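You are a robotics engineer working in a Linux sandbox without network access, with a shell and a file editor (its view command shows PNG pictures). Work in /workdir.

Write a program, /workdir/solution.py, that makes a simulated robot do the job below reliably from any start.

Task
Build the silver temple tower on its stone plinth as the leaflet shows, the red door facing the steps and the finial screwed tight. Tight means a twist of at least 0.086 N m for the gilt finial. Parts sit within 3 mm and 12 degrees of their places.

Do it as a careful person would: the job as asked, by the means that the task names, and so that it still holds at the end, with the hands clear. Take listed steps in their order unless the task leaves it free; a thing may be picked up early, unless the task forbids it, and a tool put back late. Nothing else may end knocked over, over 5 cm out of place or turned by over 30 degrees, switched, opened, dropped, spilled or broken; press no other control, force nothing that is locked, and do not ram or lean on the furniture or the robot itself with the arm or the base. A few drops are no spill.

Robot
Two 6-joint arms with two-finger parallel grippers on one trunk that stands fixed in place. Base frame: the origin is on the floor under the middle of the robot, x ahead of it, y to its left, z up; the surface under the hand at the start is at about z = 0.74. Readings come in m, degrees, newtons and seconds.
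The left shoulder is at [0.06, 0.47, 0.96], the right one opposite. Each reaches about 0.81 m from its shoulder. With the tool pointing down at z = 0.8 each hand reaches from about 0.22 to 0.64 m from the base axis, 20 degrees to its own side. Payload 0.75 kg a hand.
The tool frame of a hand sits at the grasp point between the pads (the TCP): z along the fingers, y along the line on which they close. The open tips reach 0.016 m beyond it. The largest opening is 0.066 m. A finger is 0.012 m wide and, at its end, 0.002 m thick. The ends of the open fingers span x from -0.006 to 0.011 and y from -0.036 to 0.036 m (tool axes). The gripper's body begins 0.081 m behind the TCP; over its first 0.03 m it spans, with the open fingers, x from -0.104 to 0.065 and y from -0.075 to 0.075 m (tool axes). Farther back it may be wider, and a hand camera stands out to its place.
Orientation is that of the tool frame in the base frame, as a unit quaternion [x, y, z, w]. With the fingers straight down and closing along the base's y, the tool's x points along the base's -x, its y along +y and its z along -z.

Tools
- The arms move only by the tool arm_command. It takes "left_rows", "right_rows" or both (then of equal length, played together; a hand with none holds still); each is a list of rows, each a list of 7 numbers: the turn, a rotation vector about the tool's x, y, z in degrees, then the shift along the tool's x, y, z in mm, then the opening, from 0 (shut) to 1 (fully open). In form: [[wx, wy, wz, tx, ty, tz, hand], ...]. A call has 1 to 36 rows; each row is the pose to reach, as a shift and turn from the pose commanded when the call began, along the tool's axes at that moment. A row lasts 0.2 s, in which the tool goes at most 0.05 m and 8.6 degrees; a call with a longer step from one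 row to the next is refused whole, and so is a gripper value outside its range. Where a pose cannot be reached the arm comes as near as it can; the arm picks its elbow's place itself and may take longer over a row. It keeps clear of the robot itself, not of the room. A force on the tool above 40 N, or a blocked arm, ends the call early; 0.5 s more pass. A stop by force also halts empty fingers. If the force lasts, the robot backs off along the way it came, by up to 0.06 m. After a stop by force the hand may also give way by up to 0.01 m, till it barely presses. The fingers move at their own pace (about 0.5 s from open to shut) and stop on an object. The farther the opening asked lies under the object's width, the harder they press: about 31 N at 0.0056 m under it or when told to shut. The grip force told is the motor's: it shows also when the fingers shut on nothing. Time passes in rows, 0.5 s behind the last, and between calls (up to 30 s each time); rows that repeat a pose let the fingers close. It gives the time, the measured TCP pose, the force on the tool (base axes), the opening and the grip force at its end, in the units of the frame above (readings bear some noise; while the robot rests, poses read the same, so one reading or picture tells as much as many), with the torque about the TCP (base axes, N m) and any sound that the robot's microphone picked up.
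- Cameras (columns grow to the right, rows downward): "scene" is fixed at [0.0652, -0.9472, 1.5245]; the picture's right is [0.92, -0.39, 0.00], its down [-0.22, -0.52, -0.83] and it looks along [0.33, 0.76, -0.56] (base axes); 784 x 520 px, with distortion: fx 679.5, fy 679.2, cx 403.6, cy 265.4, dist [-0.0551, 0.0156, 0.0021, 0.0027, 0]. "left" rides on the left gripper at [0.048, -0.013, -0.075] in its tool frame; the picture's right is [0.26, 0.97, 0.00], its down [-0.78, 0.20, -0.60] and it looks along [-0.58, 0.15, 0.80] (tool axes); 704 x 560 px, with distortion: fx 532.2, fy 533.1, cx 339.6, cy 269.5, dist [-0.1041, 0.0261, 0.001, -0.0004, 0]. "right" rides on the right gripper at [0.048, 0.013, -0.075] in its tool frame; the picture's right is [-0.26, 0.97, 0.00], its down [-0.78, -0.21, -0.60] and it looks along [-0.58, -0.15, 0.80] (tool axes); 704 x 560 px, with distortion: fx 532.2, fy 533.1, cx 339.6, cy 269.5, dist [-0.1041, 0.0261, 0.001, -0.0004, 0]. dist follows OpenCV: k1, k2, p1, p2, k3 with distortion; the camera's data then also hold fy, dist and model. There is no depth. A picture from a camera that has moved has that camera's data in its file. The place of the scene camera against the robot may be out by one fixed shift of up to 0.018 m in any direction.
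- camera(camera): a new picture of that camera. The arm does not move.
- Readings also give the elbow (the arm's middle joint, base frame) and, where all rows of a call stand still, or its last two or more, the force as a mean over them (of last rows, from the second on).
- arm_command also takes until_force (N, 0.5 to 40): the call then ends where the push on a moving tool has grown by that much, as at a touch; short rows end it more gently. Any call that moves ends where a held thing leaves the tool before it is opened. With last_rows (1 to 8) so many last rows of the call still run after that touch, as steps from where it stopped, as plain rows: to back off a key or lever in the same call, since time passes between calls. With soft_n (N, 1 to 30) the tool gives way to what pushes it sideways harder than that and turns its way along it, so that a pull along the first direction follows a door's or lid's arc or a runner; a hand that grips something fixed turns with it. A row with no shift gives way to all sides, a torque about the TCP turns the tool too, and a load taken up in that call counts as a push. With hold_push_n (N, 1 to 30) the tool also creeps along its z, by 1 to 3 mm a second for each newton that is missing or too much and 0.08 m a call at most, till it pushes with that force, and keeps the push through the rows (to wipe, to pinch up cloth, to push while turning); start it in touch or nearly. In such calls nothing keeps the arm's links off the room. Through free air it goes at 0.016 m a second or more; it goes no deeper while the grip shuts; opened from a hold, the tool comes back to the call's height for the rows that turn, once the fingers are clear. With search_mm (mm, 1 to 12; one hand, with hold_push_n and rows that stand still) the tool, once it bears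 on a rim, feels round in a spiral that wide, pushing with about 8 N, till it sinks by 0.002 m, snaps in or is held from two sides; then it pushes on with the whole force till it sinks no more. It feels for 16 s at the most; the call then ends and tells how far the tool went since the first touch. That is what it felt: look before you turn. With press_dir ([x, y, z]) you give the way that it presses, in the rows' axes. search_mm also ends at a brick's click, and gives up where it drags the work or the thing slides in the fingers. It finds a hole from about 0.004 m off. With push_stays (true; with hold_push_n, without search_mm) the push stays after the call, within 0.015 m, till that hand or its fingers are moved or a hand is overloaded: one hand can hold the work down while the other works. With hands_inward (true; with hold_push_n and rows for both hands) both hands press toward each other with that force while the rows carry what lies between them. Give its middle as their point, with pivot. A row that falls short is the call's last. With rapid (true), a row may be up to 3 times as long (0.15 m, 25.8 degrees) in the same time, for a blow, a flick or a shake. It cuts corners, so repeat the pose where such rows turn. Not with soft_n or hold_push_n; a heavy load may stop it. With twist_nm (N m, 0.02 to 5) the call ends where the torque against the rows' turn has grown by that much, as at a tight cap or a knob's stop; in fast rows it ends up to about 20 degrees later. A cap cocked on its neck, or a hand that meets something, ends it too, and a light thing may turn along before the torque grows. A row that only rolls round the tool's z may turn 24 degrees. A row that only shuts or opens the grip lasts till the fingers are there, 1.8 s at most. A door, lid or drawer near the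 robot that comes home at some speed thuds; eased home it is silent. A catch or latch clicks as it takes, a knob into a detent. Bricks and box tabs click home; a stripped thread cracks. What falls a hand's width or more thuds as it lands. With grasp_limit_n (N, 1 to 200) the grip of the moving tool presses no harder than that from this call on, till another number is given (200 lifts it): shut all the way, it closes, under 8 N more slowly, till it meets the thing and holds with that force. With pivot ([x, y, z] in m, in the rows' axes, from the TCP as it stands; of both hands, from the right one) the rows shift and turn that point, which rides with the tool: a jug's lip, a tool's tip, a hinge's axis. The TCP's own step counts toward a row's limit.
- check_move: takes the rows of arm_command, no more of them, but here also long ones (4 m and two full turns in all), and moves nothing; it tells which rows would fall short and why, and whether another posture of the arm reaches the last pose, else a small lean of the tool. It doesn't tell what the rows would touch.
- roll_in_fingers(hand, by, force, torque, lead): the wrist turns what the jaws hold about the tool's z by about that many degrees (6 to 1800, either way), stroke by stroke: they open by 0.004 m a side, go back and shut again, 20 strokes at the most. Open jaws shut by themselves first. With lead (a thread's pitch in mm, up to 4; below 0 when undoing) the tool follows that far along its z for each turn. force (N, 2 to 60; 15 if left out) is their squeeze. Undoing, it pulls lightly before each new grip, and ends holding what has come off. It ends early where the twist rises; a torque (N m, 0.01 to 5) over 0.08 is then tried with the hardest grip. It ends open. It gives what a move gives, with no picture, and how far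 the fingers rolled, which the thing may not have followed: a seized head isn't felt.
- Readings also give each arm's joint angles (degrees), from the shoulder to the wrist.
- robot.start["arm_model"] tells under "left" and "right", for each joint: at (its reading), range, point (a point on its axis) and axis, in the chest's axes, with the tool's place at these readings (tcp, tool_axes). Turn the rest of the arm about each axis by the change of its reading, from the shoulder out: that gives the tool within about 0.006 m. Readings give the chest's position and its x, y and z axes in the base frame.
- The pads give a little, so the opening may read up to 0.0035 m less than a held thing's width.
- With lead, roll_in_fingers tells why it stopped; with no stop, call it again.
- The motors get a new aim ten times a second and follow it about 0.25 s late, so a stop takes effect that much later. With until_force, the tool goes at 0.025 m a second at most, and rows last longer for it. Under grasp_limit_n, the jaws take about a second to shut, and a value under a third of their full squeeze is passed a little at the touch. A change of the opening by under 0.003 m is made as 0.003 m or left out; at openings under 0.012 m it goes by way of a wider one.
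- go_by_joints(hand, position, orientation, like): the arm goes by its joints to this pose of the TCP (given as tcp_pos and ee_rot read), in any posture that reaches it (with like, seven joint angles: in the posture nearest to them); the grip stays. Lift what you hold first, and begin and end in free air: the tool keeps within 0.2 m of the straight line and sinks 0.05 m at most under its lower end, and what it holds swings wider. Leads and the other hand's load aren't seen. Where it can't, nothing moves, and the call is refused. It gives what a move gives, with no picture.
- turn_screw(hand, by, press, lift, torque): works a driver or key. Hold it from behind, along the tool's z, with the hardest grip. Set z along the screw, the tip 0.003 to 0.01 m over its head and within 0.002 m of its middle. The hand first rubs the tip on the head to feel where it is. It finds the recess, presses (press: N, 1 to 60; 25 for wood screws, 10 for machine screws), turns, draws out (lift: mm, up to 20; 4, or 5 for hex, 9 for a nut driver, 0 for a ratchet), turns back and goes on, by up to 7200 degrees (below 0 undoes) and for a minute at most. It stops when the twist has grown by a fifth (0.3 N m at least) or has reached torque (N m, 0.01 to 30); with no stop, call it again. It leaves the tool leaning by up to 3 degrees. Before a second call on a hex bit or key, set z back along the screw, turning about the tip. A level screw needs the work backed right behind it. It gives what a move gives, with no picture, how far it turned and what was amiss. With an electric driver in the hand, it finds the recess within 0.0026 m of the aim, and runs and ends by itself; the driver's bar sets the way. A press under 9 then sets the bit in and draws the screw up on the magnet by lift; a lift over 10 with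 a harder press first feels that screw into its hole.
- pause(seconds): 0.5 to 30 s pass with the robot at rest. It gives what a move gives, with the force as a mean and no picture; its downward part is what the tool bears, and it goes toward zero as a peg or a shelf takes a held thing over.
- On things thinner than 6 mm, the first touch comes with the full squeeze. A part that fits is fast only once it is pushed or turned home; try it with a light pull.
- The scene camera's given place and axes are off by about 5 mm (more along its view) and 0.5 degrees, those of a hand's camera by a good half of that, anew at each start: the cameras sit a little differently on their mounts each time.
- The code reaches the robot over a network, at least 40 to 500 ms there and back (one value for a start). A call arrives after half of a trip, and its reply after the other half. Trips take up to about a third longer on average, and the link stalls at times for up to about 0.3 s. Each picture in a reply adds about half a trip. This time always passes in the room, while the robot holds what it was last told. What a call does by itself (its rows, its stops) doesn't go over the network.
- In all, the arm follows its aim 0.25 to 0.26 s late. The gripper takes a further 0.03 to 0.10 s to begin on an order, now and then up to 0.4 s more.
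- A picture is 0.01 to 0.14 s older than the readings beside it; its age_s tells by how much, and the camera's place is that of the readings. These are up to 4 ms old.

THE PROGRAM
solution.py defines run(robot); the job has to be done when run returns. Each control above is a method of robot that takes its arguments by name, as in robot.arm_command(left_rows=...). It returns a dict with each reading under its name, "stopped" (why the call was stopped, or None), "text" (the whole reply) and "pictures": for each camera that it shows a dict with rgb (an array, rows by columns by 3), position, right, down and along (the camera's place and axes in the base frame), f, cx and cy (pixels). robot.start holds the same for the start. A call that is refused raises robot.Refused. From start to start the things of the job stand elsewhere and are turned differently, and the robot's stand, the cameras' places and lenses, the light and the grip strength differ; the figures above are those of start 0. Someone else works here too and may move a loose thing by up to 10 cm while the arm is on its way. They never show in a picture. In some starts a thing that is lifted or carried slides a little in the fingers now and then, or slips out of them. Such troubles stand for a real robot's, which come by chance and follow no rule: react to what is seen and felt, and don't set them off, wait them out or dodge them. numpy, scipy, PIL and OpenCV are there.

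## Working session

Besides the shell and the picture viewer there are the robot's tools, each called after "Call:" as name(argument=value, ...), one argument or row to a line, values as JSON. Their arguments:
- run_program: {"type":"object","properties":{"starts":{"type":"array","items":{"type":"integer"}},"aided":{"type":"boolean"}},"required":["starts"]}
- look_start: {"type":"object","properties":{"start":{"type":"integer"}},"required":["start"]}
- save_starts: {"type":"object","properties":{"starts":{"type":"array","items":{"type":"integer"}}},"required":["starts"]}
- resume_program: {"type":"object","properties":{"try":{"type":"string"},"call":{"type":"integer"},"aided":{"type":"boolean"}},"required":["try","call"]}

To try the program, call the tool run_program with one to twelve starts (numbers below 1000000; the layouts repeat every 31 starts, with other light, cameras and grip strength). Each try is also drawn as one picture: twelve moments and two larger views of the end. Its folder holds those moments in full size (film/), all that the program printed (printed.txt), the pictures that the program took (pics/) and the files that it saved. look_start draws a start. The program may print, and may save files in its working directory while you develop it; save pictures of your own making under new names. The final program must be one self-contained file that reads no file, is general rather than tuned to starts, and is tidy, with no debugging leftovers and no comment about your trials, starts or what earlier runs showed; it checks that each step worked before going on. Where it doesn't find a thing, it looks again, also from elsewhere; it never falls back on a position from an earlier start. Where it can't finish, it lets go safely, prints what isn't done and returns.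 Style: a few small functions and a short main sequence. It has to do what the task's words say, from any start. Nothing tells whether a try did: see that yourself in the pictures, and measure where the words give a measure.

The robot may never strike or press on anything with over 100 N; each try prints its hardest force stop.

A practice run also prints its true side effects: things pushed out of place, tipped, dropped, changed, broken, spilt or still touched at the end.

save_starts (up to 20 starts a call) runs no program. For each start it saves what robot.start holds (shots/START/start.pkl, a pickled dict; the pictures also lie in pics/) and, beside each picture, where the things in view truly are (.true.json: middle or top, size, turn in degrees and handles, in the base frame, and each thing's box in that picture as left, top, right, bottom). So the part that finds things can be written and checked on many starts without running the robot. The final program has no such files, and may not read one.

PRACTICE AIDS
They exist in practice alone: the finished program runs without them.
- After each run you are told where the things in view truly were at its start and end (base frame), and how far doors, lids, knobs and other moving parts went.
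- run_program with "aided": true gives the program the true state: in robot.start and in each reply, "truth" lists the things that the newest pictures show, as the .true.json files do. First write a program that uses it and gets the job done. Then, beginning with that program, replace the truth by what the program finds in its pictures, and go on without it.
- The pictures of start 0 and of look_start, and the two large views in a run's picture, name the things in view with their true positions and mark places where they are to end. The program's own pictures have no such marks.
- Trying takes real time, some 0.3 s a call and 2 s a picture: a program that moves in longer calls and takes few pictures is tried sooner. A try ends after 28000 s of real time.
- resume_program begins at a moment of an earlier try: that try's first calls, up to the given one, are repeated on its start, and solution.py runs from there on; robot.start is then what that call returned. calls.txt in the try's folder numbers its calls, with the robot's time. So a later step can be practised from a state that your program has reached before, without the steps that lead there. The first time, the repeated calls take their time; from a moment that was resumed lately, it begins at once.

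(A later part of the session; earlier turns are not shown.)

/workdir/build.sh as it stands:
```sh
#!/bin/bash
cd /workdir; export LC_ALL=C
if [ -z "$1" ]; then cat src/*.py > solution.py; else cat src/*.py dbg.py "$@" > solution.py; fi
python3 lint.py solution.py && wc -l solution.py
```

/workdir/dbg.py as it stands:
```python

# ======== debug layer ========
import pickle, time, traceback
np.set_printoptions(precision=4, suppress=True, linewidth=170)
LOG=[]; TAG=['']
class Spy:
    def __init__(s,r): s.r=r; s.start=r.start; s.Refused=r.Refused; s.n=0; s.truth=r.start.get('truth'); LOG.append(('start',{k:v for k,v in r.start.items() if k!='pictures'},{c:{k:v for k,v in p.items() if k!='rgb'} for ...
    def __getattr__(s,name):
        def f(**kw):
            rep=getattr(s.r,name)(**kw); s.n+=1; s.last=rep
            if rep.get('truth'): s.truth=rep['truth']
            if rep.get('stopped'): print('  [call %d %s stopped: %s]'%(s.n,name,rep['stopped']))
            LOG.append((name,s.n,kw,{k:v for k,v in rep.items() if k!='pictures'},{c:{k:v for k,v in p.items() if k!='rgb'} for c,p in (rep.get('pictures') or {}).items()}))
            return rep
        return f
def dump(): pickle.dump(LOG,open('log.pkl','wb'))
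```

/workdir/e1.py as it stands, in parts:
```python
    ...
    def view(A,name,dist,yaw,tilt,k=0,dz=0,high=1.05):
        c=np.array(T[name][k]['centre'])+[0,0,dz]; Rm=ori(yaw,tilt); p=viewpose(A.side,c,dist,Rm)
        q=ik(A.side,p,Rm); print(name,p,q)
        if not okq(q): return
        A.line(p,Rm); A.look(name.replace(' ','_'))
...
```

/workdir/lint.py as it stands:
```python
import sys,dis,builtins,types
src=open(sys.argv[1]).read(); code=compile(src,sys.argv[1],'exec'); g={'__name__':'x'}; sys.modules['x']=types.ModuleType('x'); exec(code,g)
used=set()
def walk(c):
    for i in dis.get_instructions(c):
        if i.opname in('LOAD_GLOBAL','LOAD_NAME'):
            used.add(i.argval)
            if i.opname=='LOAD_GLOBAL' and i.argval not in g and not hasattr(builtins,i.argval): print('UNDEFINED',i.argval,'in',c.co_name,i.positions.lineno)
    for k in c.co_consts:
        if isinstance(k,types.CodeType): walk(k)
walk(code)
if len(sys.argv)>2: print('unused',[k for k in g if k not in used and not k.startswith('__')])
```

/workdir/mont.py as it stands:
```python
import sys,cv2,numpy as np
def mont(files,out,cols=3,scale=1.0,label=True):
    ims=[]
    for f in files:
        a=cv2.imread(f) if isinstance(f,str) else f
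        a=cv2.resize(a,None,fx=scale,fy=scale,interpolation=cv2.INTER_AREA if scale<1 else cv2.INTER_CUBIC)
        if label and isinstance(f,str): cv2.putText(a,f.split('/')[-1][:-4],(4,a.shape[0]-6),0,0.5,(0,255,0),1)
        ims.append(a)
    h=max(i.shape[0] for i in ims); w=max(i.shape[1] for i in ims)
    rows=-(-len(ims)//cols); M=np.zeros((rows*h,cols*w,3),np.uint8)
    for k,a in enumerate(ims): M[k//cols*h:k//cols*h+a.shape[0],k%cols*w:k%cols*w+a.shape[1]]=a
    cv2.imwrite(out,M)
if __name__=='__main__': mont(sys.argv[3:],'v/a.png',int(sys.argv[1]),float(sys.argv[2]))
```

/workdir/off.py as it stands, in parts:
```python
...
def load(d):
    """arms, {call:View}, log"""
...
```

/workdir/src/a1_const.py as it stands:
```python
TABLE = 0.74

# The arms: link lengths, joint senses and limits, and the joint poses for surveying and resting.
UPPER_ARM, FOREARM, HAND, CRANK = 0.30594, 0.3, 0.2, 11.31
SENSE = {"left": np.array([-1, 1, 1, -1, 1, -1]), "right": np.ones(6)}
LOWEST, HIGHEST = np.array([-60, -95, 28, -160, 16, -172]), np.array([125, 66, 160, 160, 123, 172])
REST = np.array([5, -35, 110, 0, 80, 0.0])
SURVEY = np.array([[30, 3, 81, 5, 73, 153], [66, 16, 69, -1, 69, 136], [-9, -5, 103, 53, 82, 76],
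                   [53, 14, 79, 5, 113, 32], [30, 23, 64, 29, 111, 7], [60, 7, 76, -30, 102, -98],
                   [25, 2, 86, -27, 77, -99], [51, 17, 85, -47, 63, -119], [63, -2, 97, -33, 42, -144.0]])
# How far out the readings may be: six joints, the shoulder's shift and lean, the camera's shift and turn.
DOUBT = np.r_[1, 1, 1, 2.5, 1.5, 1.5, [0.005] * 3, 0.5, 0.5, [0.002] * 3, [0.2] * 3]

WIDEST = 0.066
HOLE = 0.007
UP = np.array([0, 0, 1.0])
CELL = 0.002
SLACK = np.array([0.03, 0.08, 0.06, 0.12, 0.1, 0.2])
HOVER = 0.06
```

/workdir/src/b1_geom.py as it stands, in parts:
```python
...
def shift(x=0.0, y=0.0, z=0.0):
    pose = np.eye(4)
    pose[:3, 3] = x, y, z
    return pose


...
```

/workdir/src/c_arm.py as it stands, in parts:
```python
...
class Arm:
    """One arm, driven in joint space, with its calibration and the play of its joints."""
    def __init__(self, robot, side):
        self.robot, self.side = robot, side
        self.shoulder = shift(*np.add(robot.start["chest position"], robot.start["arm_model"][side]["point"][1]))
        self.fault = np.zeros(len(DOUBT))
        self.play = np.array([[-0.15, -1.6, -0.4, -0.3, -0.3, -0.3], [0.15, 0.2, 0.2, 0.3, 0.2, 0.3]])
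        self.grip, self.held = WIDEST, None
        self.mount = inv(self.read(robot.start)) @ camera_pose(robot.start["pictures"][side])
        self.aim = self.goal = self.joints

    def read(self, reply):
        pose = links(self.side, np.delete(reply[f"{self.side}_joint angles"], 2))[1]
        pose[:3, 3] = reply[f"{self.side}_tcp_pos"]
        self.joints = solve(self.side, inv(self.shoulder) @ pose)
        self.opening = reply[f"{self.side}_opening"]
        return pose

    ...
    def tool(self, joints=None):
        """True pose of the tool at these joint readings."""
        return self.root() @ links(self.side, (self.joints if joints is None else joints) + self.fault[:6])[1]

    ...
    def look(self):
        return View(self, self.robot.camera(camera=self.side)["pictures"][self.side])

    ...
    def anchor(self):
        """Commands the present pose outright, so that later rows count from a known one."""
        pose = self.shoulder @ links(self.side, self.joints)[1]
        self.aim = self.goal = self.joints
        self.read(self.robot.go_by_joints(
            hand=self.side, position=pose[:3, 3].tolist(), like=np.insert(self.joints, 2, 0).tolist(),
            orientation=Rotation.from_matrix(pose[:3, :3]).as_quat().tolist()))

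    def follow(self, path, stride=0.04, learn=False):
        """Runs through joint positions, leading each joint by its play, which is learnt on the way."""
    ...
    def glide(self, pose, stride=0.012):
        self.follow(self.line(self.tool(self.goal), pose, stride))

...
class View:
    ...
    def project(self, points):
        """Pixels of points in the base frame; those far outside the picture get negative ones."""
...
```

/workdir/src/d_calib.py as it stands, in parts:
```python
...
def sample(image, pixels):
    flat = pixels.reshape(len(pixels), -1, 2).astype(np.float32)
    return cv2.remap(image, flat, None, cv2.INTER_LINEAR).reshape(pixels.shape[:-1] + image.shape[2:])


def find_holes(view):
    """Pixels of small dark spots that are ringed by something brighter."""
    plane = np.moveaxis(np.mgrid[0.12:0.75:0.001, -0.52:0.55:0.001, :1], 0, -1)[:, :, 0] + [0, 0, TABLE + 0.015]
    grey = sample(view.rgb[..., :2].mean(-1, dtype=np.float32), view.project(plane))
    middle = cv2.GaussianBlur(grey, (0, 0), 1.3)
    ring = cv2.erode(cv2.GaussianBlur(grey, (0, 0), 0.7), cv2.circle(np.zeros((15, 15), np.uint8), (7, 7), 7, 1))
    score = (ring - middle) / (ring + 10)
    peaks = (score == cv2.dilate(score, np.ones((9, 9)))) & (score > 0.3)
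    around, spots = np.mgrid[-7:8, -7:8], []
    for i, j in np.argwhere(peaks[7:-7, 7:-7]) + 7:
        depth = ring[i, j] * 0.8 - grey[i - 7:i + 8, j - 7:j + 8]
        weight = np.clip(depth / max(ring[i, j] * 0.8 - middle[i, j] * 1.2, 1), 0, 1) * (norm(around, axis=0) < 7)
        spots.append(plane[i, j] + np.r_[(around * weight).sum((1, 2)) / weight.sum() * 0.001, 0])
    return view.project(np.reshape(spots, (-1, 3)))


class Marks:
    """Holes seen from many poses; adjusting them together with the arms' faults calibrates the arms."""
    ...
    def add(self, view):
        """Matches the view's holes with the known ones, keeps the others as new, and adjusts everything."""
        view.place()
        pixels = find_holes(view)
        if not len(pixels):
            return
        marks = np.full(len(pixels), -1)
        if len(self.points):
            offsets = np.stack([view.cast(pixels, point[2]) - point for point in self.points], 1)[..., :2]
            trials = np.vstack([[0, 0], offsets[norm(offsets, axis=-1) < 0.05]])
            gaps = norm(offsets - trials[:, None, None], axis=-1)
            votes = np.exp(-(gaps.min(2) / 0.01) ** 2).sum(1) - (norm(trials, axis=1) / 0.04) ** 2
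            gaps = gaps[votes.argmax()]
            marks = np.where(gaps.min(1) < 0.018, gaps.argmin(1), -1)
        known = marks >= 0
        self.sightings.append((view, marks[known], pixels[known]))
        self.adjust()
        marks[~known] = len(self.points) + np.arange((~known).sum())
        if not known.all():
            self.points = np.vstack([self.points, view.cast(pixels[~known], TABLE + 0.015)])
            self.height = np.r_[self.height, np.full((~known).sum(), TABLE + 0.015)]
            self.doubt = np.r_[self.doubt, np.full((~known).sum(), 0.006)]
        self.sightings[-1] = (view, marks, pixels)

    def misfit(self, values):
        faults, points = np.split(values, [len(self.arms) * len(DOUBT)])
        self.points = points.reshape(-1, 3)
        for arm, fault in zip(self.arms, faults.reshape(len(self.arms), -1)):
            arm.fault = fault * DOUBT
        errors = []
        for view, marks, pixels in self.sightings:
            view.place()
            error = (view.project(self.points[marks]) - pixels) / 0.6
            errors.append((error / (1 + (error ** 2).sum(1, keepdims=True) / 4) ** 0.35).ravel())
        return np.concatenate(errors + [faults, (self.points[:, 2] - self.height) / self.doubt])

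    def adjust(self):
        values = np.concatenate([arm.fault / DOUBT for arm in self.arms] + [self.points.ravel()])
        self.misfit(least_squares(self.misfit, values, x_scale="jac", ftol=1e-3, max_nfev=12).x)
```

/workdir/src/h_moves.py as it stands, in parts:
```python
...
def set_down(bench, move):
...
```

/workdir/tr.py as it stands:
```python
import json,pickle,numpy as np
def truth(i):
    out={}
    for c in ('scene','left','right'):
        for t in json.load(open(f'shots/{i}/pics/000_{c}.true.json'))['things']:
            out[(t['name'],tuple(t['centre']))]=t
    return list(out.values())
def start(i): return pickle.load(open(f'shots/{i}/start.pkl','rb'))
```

Call:
run_program(
  starts=[9],
  aided=true,
)

```text
start 9: the program crashed; ended at 106 s after 46 calls; force stops 0; side effects: none; picture: runs/014_start9/film.png
truly, at the start (base frame, m): stone plinth middle [0.352, 0.173, 0.851], turned 75.0 degrees; silver terrace middle [0.439, 0.043, 0.747], turned -99.0 degrees; silver shrine room middle [0.467, 0.198, 0.755], turned 5.0 degrees; widest silver roof middle [0.291, 0.3, 0.748], turned 28.0 degrees; gilt spacer middle [0.463, 0.124, 0.745], turned 157.0 degrees; wide silver roof middle [0.204, -0.114, 0.748], turned -4.0 degrees; gilt spacer middle [0.52, 0.03, 0.745], turned -87.0 degrees; medium silver roof middle [0.219, 0.084, 0.748], turned -6.0 degrees; gilt spacer middle [0.492, -0.089, 0.745], turned -125.0 degrees; narrow silver roof middle [0.257, -0.223, 0.748], turned -70.0 degrees; gilt spacer middle [0.296, 0.001, 0.745], turned 93.0 degrees; narrowest silver roof middle [0.371, 0.0, 0.748], turned 160.0 degrees; silver crown block middle [0.33, -0.083, 0.745], turned 104.0 degrees; gilt finial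 middle [0.217, 0.019, 0.749], turned 107.0 degrees; steel roller middle [0.41, 0.525, 0.765], turned -2.0 degrees; small brass gear middle [0.307, 0.495, 0.752], turned -90.0 degrees
truly, at the end (base frame, m): stone plinth middle [0.352, 0.173, 0.851], turned 75.0 degrees; silver terrace middle [0.439, 0.043, 0.747], turned -99.0 degrees; silver shrine room middle [0.467, 0.198, 0.755], turned 5.0 degrees; widest silver roof middle [0.291, 0.3, 0.748], turned 28.0 degrees; gilt spacer middle [0.463, 0.124, 0.745], turned 157.0 degrees; wide silver roof middle [0.204, -0.114, 0.748], turned -4.0 degrees; gilt spacer middle [0.52, 0.03, 0.745], turned -87.0 degrees; medium silver roof middle [0.219, 0.084, 0.748], turned -6.0 degrees; gilt spacer middle [0.492, -0.089, 0.745], turned -125.0 degrees; narrow silver roof middle [0.257, -0.223, 0.748], turned -70.0 degrees; gilt spacer middle [0.296, 0.001, 0.745], turned 93.0 degrees; narrowest silver roof middle [0.371, 0.0, 0.748], turned 160.0 degrees; silver crown block middle [0.33, -0.083, 0.745], turned 104.0 degrees; gilt finial middle [0.217, 0.019, 0.749], turned 107.0 degrees; blue polish stick middle [0.209, -0.434, 0.767], turned -93.0 degrees; tan polish stick middle [0.209, -0.498, 0.767], turned -86.0 degrees
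[ 0.06  0.44  0.61  0.17 -0.46 -0.03][-0.42  0.25  0.32  0.21  0.02 -0.62][-0.22  0.52  0.12 -0.21 -0.05 -0.16][ 0.23 -0.18  0.05 -0.29 -0.17  0.43][-0.12  0.4  -0.22  0.12 -0.09  0.15][ 0.01  0.43 -0.27  0.2   0.24 -0.31][ 0.59  0.3   0.26 -0.08  0.01  0.53][ 0.23  0.15 -0.13  0.02  0.07 -0.14][ 0.23  0.06 -0.   -0.29  0.05  0.8 ][-0.03  0.42  0.14  0.21  0.04 -0.02][ 0.2   0.25  0.46 -0.5  -0.3   0.3 ][ 0.28  0.17  0.07 -0.3  -0.2  -0.35][-0.09 -0.14  0.08  0.   -0.04  0.11][-0.12  0.35 -0.61 -0.28  0.36 -0.04][-0.06  0.7  -0.44  0.1   0.06 -0.08][ 0.17 -0.06  0.43  0.51 -0.09 -0.04][-0.12 -0.11  0.55  0.09 -0.34  0.02][-0.07  0.07  0.36  0.44 -0.17 -0.26][array([[-0.2949, -2.0618, -0.608 , -0.4015, -0.4304, -0.4252],
       [-0.1694, -0.3769,  0.1272,  0.5069,  0.3525,  0.3206]]), array([[-0.3253, -1.7306, -0.7626, -0.2228,  0.1068,  0.0237],
       [ 0.2727, -0.2163, -0.2692,  0.1344,  0.37  ,  0.3157]])]
gauge [0.0024 0.0003] [array([-0.079,  0.009, -0.237,  0.306, -0.857, -5.652, -0.002,  0.   , -0.001, -0.077,  0.038, -0.002, -0.002, -0.007, -0.239, -0.231, -0.021]), array([-1.153,  0.042,  0.065,  3.505, -0.02 , -2.249,  0.002, -0.   , -0.001, -0.006, -0.212,  0.   ,  0.   , -0.001,  0.214,  0.219,  0.109])]
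plinth [0.3461 0.1752 0.74  ] 75.25 75.0
[[-0.     -0.9581 -0.2864  0.2249]
 [ 0.     -0.2864  0.9581  0.002 ]
 [-1.      0.      0.      0.749 ]
 [ 0.      0.      0.      1.    ]]
Traceback (most recent call last):
  File "solution.py", line 703, in run
    m=plan(); print(m.goal); pick(B,f,m); check_hold(m.arm); f=set_down(B,m); f.pose=standing(*f.pose[:2,3],0); m.arm.look(); print(tru(robot,'finial'),f.pose[:3,3]-[*B.off,0])
                    ^^^^^^
AttributeError: 'NoneType' object has no attribute 'goal'
```

```bash
cd /workdir && sed -i 's/^DOUBT = .*/DOUBT = np.r_[1, 1, 1, 3, 1.5, 3, [0.004] * 3, 0.4, 0.4, 0.002, 0.002, 0.004, [0.25] * 3]/' src/a1_const.py && sed -i 's/\[\[-0.15, -1.6, -0.4, -0.3, -0.3, -0.3\], \[0.15, 0.2, 0.2, 0.3, 0.2, 0.3\]\]/[[-0.2, -1.9, -0.6, -0.3, -0.2, -0.3], [0.2, -0.2, 0.0, 0.3, 0.3, 0.3]]/' src/c_arm.py && cat > t5.py <<'E'
def run(robot):
    robot=Spy(robot)
    try:
        arms=[Arm(robot,s) for s in('left','right')]
        for a in arms: a.glide(shift(z=max(0,1.09-a.tool()[2,3])+.001)@a.tool(),0.03)
        for a in arms: a.anchor(); a.follow([REST],learn=True)
        for a in arms:
            for q in SURVEY: a.follow([q],learn=True); a.look()
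            a.follow([REST])
    finally: dump()
E
./build.sh t5.py
```

```text
657 solution.py
```

Call:
run_program(
  starts=[47,51,55,58,73,92],
  aided=true,
)

```text
start 47: the program ran to its end; ended at 95 s after 46 calls; force stops 0; side effects: none; picture: runs/015_start47/film.png
truly, at the start (base frame, m): stone plinth middle [0.546, 0.041, 0.851], turned -136.0 degrees; silver terrace middle [0.528, -0.108, 0.747], turned 170.0 degrees; silver shrine room middle [0.425, -0.099, 0.755], turned -105.0 degrees; widest silver roof middle [0.651, 0.191, 0.748], turned 18.0 degrees; gilt spacer middle [0.342, 0.131, 0.745], turned -155.0 degrees; wide silver roof middle [0.417, 0.015, 0.748], turned -6.0 degrees; gilt spacer middle [0.63, -0.154, 0.745], turned -59.0 degrees; medium silver roof middle [0.36, -0.188, 0.748], turned 79.0 degrees; gilt spacer middle [0.399, -0.3, 0.745], turned -79.0 degrees; narrow silver roof middle [0.572, -0.21, 0.748], turned 88.0 degrees; gilt spacer middle [0.286, -0.051, 0.745], turned -129.0 degrees; narrowest silver roof middle [0.55, 0.158, 0.748], turned -99.0 degrees; silver crown block middle [0.437, 0.27, 0.745], turned 26.0 degrees; gilt finial middle [0.396, 0.104, 0.749], turned -149.0 degrees; red polish stick middle [0.309, -0.37, 0.767], turned -100.0 degrees; yellow calico mop middle [0.375, -0.355, 0.748], turned -90.0 degrees
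truly, at the end (base frame, m): stone plinth middle [0.546, 0.041, 0.851], turned -136.0 degrees; silver terrace middle [0.528, -0.108, 0.747], turned 170.0 degrees; silver shrine room middle [0.425, -0.099, 0.755], turned -105.0 degrees; widest silver roof middle [0.651, 0.191, 0.748], turned 18.0 degrees; gilt spacer middle [0.342, 0.131, 0.745], turned -155.0 degrees; wide silver roof middle [0.417, 0.015, 0.748], turned -6.0 degrees; gilt spacer middle [0.63, -0.154, 0.745], turned -59.0 degrees; medium silver roof middle [0.36, -0.188, 0.748], turned 79.0 degrees; gilt spacer middle [0.399, -0.3, 0.745], turned -79.0 degrees; narrow silver roof middle [0.572, -0.21, 0.748], turned 88.0 degrees; gilt spacer middle [0.286, -0.051, 0.745], turned -129.0 degrees; narrowest silver roof middle [0.55, 0.158, 0.748], turned -99.0 degrees; silver crown block middle [0.437, 0.27, 0.745], turned 26.0 degrees; gilt finial middle [0.396, 0.104, 0.749], turned -149.0 degrees; blue polish stick middle [0.309, -0.434, 0.767], turned -93.0 degrees; knurled steel nut middle [0.322, 0.49, 0.753], turned -90.0 degrees

start 51: the program ran to its end; ended at 95 s after 46 calls; force stops 0; side effects: none; picture: runs/015_start51/film.png
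truly, at the start (base frame, m): stone plinth middle [0.283, 0.265, 0.851], turned 170.0 degrees; silver terrace middle [0.315, -0.292, 0.747], turned 6.0 degrees; silver shrine room middle [0.533, -0.057, 0.755], turned -37.0 degrees; widest silver roof middle [0.441, 0.272, 0.748], turned 16.0 degrees; gilt spacer middle [0.549, 0.207, 0.745], turned 15.0 degrees; wide silver roof middle [0.453, -0.099, 0.748], turned 12.0 degrees; gilt spacer middle [0.347, -0.054, 0.745], turned 167.0 degrees; medium silver roof middle [0.533, 0.043, 0.748], turned 141.0 degrees; gilt spacer middle [0.294, -0.134, 0.745], turned 108.0 degrees; narrow silver roof middle [0.566, -0.163, 0.748], turned 87.0 degrees; gilt spacer middle [0.469, 0.02, 0.745], turned -80.0 degrees; narrowest silver roof middle [0.492, -0.175, 0.748], turned -163.0 degrees; silver crown block middle [0.329, -0.204, 0.745], turned 66.0 degrees; gilt finial middle [0.592, 0.107, 0.749], turned -163.0 degrees; knurled steel nut middle [0.272, 0.39, 0.753], turned -90.0 degrees; small brass gear middle [0.357, 0.395, 0.752], turned -90.0 degrees
truly, at the end (base frame, m): stone plinth middle [0.283, 0.265, 0.851], turned 170.0 degrees; silver terrace middle [0.315, -0.292, 0.747], turned 6.0 degrees; silver shrine room middle [0.533, -0.057, 0.755], turned -37.0 degrees; widest silver roof middle [0.441, 0.272, 0.748], turned 16.0 degrees; gilt spacer middle [0.549, 0.207, 0.745], turned 15.0 degrees; wide silver roof middle [0.453, -0.099, 0.748], turned 12.0 degrees; gilt spacer middle [0.347, -0.054, 0.745], turned 167.0 degrees; medium silver roof middle [0.533, 0.043, 0.748], turned 141.0 degrees; gilt spacer middle [0.294, -0.134, 0.745], turned 108.0 degrees; narrow silver roof middle [0.566,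 -0.163, 0.748], turned 87.0 degrees; gilt spacer middle [0.469, 0.02, 0.745], turned -80.0 degrees; narrowest silver roof middle [0.492, -0.175, 0.748], turned -163.0 degrees; silver crown block middle [0.329, -0.204, 0.745], turned 66.0 degrees; gilt finial middle [0.592, 0.107, 0.749], turned -163.0 degrees; red polish stick middle [0.259, -0.47, 0.767], turned -100.0 degrees; yellow calico mop middle [0.325, -0.455, 0.748], turned -90.0 degrees

start 55: the program ran to its end; ended at 91 s after 46 calls; force stops 0; side effects: none; picture: runs/015_start55/film.png
truly, at the start (base frame, m): stone plinth middle [0.34, 0.036, 0.851], turned -92.0 degrees; silver terrace middle [0.391, -0.1, 0.747], turned 19.0 degrees; silver shrine room middle [0.208, 0.34, 0.755], turned 4.0 degrees; widest silver roof middle [0.466, 0.183, 0.748], turned -14.0 degrees; gilt spacer middle [0.209, 0.141, 0.745], turned -26.0 degrees; wide silver roof middle [0.208, -0.237, 0.748], turned -112.0 degrees; gilt spacer middle [0.279, 0.178, 0.745], turned -102.0 degrees; medium silver roof middle [0.202, 0.083, 0.748], turned 3.0 degrees; gilt spacer middle [0.515, -0.035, 0.745], turned -37.0 degrees; narrow silver roof middle [0.394, -0.18, 0.748], turned 147.0 degrees; gilt spacer middle [0.185, -0.089, 0.745], turned -169.0 degrees; narrowest silver roof middle [0.463, 0.003, 0.748], turned -36.0 degrees; silver crown block middle [0.251, -0.129, 0.745], turned -162.0 degrees; gilt finial middle [0.458, 0.292, 0.749], turned -67.0 degrees; red polish stick middle [0.209, -0.32, 0.767], turned -100.0 degrees; yellow calico mop middle [0.275, -0.305, 0.748], turned -90.0 degrees
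truly, at the end (base frame, m): stone plinth middle [0.34, 0.036, 0.851], turned -92.0 degrees; silver terrace middle [0.391, -0.1, 0.747], turned 19.0 degrees; silver shrine room middle [0.208, 0.34, 0.755], turned 4.0 degrees; widest silver roof middle [0.466, 0.183, 0.748], turned -14.0 degrees; gilt spacer middle [0.209, 0.141, 0.745], turned -26.0 degrees; wide silver roof middle [0.208, -0.237, 0.748], turned -112.0 degrees; gilt spacer middle [0.279, 0.178, 0.745], turned -102.0 degrees; medium silver roof middle [0.202, 0.083, 0.748], turned 3.0 degrees; gilt spacer middle [0.515, -0.035, 0.745], turned -37.0 degrees; narrow silver roof middle [0.394, -0.18, 0.748], turned 147.0 degrees; gilt spacer middle [0.185, -0.089, 0.745], turned -169.0 degrees; narrowest silver roof middle [0.463, 0.003, 0.748], turned -36.0 degrees; silver crown block middle [0.251, -0.129, 0.745], turned -162.0 degrees; gilt finial middle [0.458, 0.292, 0.749], turned -67.0 degrees; tan polish stick middle [0.209, -0.448, 0.767], turned -86.0 degrees; blue polish stick middle [0.209, -0.384, 0.767], turned -93.0 degrees

start 58: the program ran to its end; ended at 94 s after 46 calls; force stops 0; side effects: none; picture: runs/015_start58/film.png
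truly, at the start (base frame, m): stone plinth middle [0.565, -0.025, 0.851], turned -156.0 degrees; silver terrace middle [0.54, -0.218, 0.747], turned 119.0 degrees; silver shrine room middle [0.624, 0.308, 0.755], turned -9.0 degrees; widest silver roof middle [0.473, 0.256, 0.748], turned 170.0 degrees; gilt spacer middle [0.434, 0.141, 0.745], turned -115.0 degrees; wide silver roof middle [0.423, -0.091, 0.748], turned 19.0 degrees; gilt spacer middle [0.422, 0.333, 0.745], turned -159.0 degrees; medium silver roof middle [0.582, 0.203, 0.748], turned 170.0 degrees; gilt spacer middle [0.329, -0.205, 0.745], turned 171.0 degrees; narrow silver roof middle [0.344, -0.018, 0.748], turned -95.0 degrees; gilt spacer middle [0.427, 0.381, 0.745], turned -18.0 degrees; narrowest silver roof middle [0.488, 0.137, 0.748], turned -43.0 degrees; silver crown block middle [0.435, 0.095, 0.745], turned -153.0 degrees; gilt finial middle [0.462, -0.201, 0.749], turned 14.0 degrees; knurled steel nut middle [0.322, 0.49, 0.753], turned -90.0 degrees; small brass gear middle [0.407, 0.495, 0.752], turned -90.0 degrees
truly, at the end (base frame, m): stone plinth middle [0.565, -0.025, 0.851], turned -156.0 degrees; silver terrace middle [0.54, -0.218, 0.747], turned 119.0 degrees; silver shrine room middle [0.624, 0.308, 0.755], turned -9.0 degrees; widest silver roof middle [0.473, 0.256, 0.748], turned 170.0 degrees; gilt spacer middle [0.434, 0.141, 0.745], turned -115.0 degrees; wide silver roof middle [0.423, -0.091, 0.748], turned 19.0 degrees; gilt spacer middle [0.422, 0.333, 0.745], turned -159.0 degrees; medium silver roof middle [0.582, 0.203, 0.748], turned 170.0 degrees; gilt spacer middle [0.329, -0.205, 0.745], turned 171.0 degrees; narrow silver roof middle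 [0.344, -0.018, 0.748], turned -95.0 degrees; gilt spacer middle [0.427, 0.381, 0.745], turned -18.0 degrees; narrowest silver roof middle [0.488, 0.137, 0.748], turned -43.0 degrees; silver crown block middle [0.435, 0.095, 0.745], turned -153.0 degrees; gilt finial middle [0.462, -0.201, 0.749], turned 14.0 degrees; blue polish stick middle [0.309, -0.434, 0.767], turned -93.0 degrees; tan polish stick middle [0.309, -0.498, 0.767], turned -86.0 degrees

start 73: the program ran to its end; ended at 90 s after 46 calls; force stops 0; side effects: none; picture: runs/015_start73/film.png
truly, at the start (base frame, m): stone plinth middle [0.591, 0.051, 0.851], turned 82.0 degrees; silver terrace middle [0.529, -0.114, 0.747], turned 64.0 degrees; silver shrine room middle [0.445, 0.06, 0.755], turned -61.0 degrees; widest silver roof middle [0.596, 0.276, 0.748], turned -36.0 degrees; gilt spacer middle [0.484, 0.354, 0.745], turned -155.0 degrees; wide silver roof middle [0.47, 0.221, 0.748], turned -42.0 degrees; gilt spacer middle [0.558, 0.417, 0.745], turned 146.0 degrees; medium silver roof middle [0.352, -0.025, 0.748], turned -86.0 degrees; gilt spacer middle [0.389, 0.111, 0.745], turned -134.0 degrees; narrow silver roof middle [0.451, -0.07, 0.748], turned 72.0 degrees; gilt spacer middle [0.337, 0.315, 0.745], turned -151.0 degrees; narrowest silver roof middle [0.466, 0.129, 0.748], turned 8.0 degrees; silver crown block middle [0.382, -0.14, 0.745], turned -52.0 degrees; gilt finial middle [0.416, 0.304, 0.749], turned -90.0 degrees; red polish stick middle [0.309, -0.32, 0.767], turned -100.0 degrees; yellow calico mop middle [0.375, -0.305, 0.748], turned -90.0 degrees
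truly, at the end (base frame, m): stone plinth middle [0.591, 0.051, 0.851], turned 82.0 degrees; silver terrace middle [0.529, -0.114, 0.747], turned 64.0 degrees; silver shrine room middle [0.445, 0.06, 0.755], turned -61.0 degrees; widest silver roof middle [0.596, 0.276, 0.748], turned -36.0 degrees; gilt spacer middle [0.484, 0.354, 0.745], turned -155.0 degrees; wide silver roof middle [0.47, 0.221, 0.748], turned -42.0 degrees; gilt spacer middle [0.558, 0.417, 0.745], turned 146.0 degrees; medium silver roof middle [0.352, -0.025, 0.748], turned -86.0 degrees; gilt spacer middle [0.389, 0.111, 0.745], turned -134.0 degrees; narrow silver roof middle [0.451, -0.07, 0.748], turned 72.0 degrees; gilt spacer middle [0.337, 0.315, 0.745], turned -151.0 degrees; narrowest silver roof middle [0.466, 0.129, 0.748], turned 8.0 degrees; silver crown block middle [0.382, -0.14, 0.745], turned -52.0 degrees; gilt finial middle [0.416, 0.304, 0.749], turned -90.0 degrees; blue polish stick middle [0.309, -0.384, 0.767], turned -93.0 degrees; knurled steel nut middle [0.322, 0.54, 0.753], turned -90.0 degrees

start 92: the program ran to its end; ended at 89 s after 46 calls; force stops 0; side effects: none; picture: runs/015_start92/film.png
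truly, at the start (base frame, m): stone plinth middle [0.502, 0.068, 0.851], turned 92.0 degrees; silver terrace middle [0.585, -0.042, 0.747], turned 104.0 degrees; silver shrine room middle [0.493, -0.09, 0.755], turned -11.0 degrees; widest silver roof middle [0.29, 0.084, 0.748], turned 97.0 degrees; gilt spacer middle [0.597, 0.071, 0.745], turned -31.0 degrees; wide silver roof middle [0.386, -0.186, 0.748], turned 127.0 degrees; gilt spacer middle [0.393, 0.303, 0.745], turned -122.0 degrees; medium silver roof middle [0.455, 0.215, 0.748], turned 2.0 degrees; gilt spacer middle [0.636, -0.149, 0.745], turned -115.0 degrees; narrow silver roof middle [0.369, 0.049, 0.748], turned -106.0 degrees; gilt spacer middle [0.652, 0.246, 0.745], turned 118.0 degrees; narrowest silver roof middle [0.324, 0.268, 0.748], turned 136.0 degrees; silver crown block middle [0.419, -0.123, 0.745], turned 5.0 degrees; gilt finial middle [0.41, -0.047, 0.749], turned 134.0 degrees; red polish stick middle [0.309, -0.32, 0.767], turned -100.0 degrees; yellow calico mop middle [0.375, -0.305, 0.748], turned -90.0 degrees
truly, at the end (base frame, m): stone plinth middle [0.502, 0.068, 0.851], turned 92.0 degrees; silver terrace middle [0.585, -0.042, 0.747], turned 104.0 degrees; silver shrine room middle [0.493, -0.09, 0.755], turned -11.0 degrees; widest silver roof middle [0.29, 0.084, 0.748], turned 97.0 degrees; gilt spacer middle [0.597, 0.071, 0.745], turned -31.0 degrees; wide silver roof middle [0.386, -0.186, 0.748], turned 127.0 degrees; gilt spacer middle [0.393, 0.303, 0.745], turned -122.0 degrees; medium silver roof middle [0.455, 0.215, 0.748], turned 2.0 degrees; gilt spacer middle [0.636, -0.149, 0.745], turned -115.0 degrees; narrow silver roof middle [0.369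, 0.049, 0.748], turned -106.0 degrees; gilt spacer middle [0.652, 0.246, 0.745], turned 118.0 degrees; narrowest silver roof middle [0.324, 0.268, 0.748], turned 136.0 degrees; silver crown block middle [0.419, -0.123, 0.745], turned 5.0 degrees; gilt finial middle [0.41, -0.047, 0.749], turned 134.0 degrees; tan polish stick middle [0.309, -0.448, 0.767], turned -86.0 degrees; green polish stick middle [0.309, -0.512, 0.767], turned -79.0 degrees
```

```bash
cd /workdir
cat > o2.py <<'E'
from off import *
import re
RUNS=['runs/010_start0','runs/014_start9']+sorted(glob.glob('runs/015_*'))
def top_view(views,z):
    plane=np.moveaxis(np.mgrid[0.12:0.75:0.002,-0.52:0.55:0.002,:1],0,-1)[:,:,0]+[0,0,z]
    L=[]
    for v in views:
        px=v.project(plane); t=sample(v.tones,px); t[sample(v.open,px)<.99]=np.nan
        L.append(t-np.nanmedian(t[50:250:3,100:450:3].reshape(-1,3),0))
    return np.nan_to_num(np.nanmedian(L,0))
if __name__=='__main__':
    import warnings; warnings.simplefilter('ignore')
    ims=[]; cal={}
    for d in RUNS:
        arms,V,L=load(d); t0=time.time(); M=Marks(arms); vs=list(V.values())[:18]
        for v in vs: M.add(v)
        n1=len(M.points); t1=time.time(); M=Marks([])
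        for v in vs: M.add(v)
        M.arms=arms; M.adjust()
        e=np.concatenate([norm(v.project(M.points[m])-p,axis=1) for v,m,p in M.sightings]); T=truth(int(re.search(r'start(\d+)',d)[1])%31)
        cnt=np.bincount(np.concatenate([m for v,m,p in M.sightings])); near=[norm(M.points[:,:2]-t['centre'][:2],axis=1)<.012 for t in T if t['name'].split()[-1] in('terrace','room','roof','spacer','block')]
        print(d,n1,len(M.points),'med %.2f'%np.median(e),(e>2).sum(),len(e),'%.0f %.0f s'%(t1-t0,time.time()-t1),[cnt[n].tolist() for n in near],'false',cnt[~np.any(near,0)])
        cal[d]=[a.fault for a in arms]
        ims.append(np.clip(np.exp(top_view(vs,.76))*[150,110,80],0,255).astype(np.uint8)[::-1,::-1,::-1].copy())
    pickle.dump(cal,open('cal.pkl','wb')); mont(ims,'v/a.png',3)
E
OMP_NUM_THREADS=1 python3 o2.py
```

```text
Traceback (most recent call last):
  File "/workdir/o2.py", line 18, in <module>
    for v in vs: M.add(v)
                 ~~~~~^^^
  File "sol", line 332, in add
  File "sol", line 354, in adjust
  File "sol", line 343, in misfit
ValueError: cannot reshape array of size 0 into shape (0,newaxis)
```

View /workdir/v/a.png

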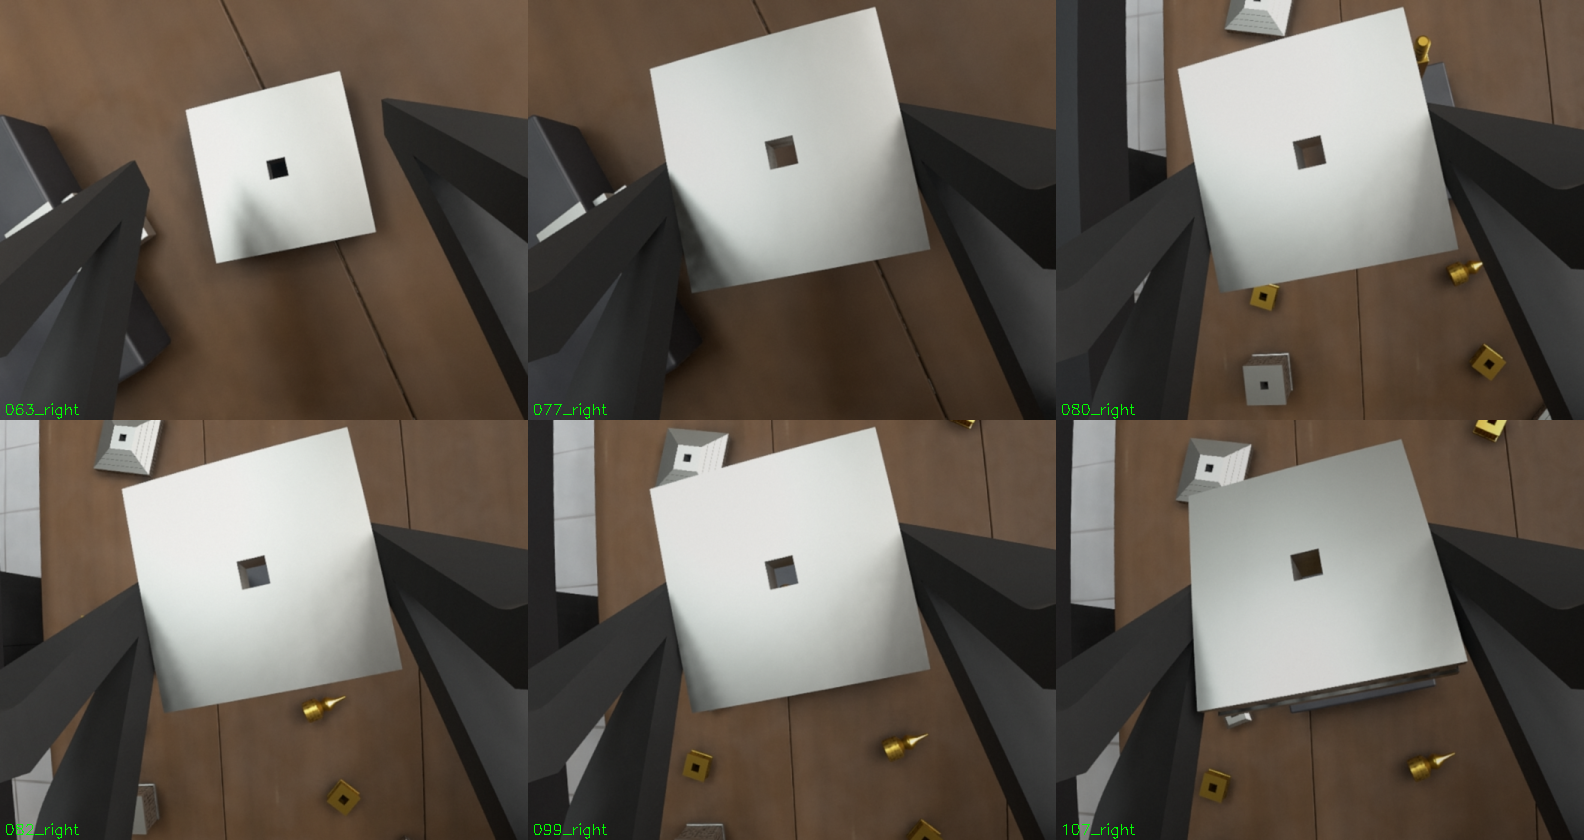

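```bash
cd /workdir && python3 - <<'E'
s=open('/workdir/src/d_calib.py').read()
s=s.replace("faults.reshape(len(self.arms), -1)","faults.reshape(-1, len(DOUBT))")
s=s.replace('''        self.sightings.append((view, marks[known], pixels[known]))
        self.adjust()
''','''        self.sightings.append((view, marks[known], pixels[known]))
        if known.any():
            self.adjust()
''')
s=s.replace('''    peaks = (score == cv2.dilate(score, np.ones((9, 9)))) & (score > 0.3)''','''    peaks = (score == cv2.dilate(score, np.ones((9, 9)))) & (score > 0.3) & (sample(view.open, view.project(plane)) > 0)''')
open('/workdir/src/d_calib.py','w').write(s)
E
OMP_NUM_THREADS=1 python3 o2.py
```

```text
runs/010_start0 23 23 med 0.17 1 130 10 7 s [[11], [7], [7], [11], [8], [10], [8], [7], [8], [10], [10], [9]] false [4 3 5 2 1 1 2 3 1 1 1]
runs/014_start9 18 18 med 0.12 0 131 9 6 s [[12], [9], [6], [12], [4], [11], [9], [12], [6], [11], [10], [11]] false [3 3 3 4 4 1]
runs/015_start47 24 25 med 0.14 0 135 10 7 s [[10], [12], [4], [11], [10], [9], [9], [9], [8], [12], [9], [8]] false [2 2 1 1 1 1 3 5 4 1 1 1 1]
runs/015_start51 24 21 med 0.13 0 132 11 7 s [[8], [8], [8], [8], [12], [13], [8], [6], [8], [11], [10], [9]] false [4 3 4 4 3 1 2 1 1]
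runs/015_start55 21 17 med 0.15 1 103 10 6 s [[11], [3], [11], [3], [4], [6], [7], [11], [9], [3], [12], [6]] false [6 4 4 2 1]
runs/015_start58 22 21 med 0.16 0 126 10 6 s [[8], [6], [9], [11], [11], [8], [6], [10], [10], [5], [12], [11]] false [2 2 1 1 1 7 2 2 1]
runs/015_start73 19 18 med 0.16 0 129 9 5 s [[10], [11], [6], [6], [9], [3], [10], [12], [12], [8], [12], [11]] false [1 8 4 3 2 1]
runs/015_start92 20 19 med 0.22 0 127 9 6 s [[8], [10], [8], [9], [10], [9], [8], [5], [11], [4], [10], [11]] false [ 1  7 10  2  1  1  2]
```

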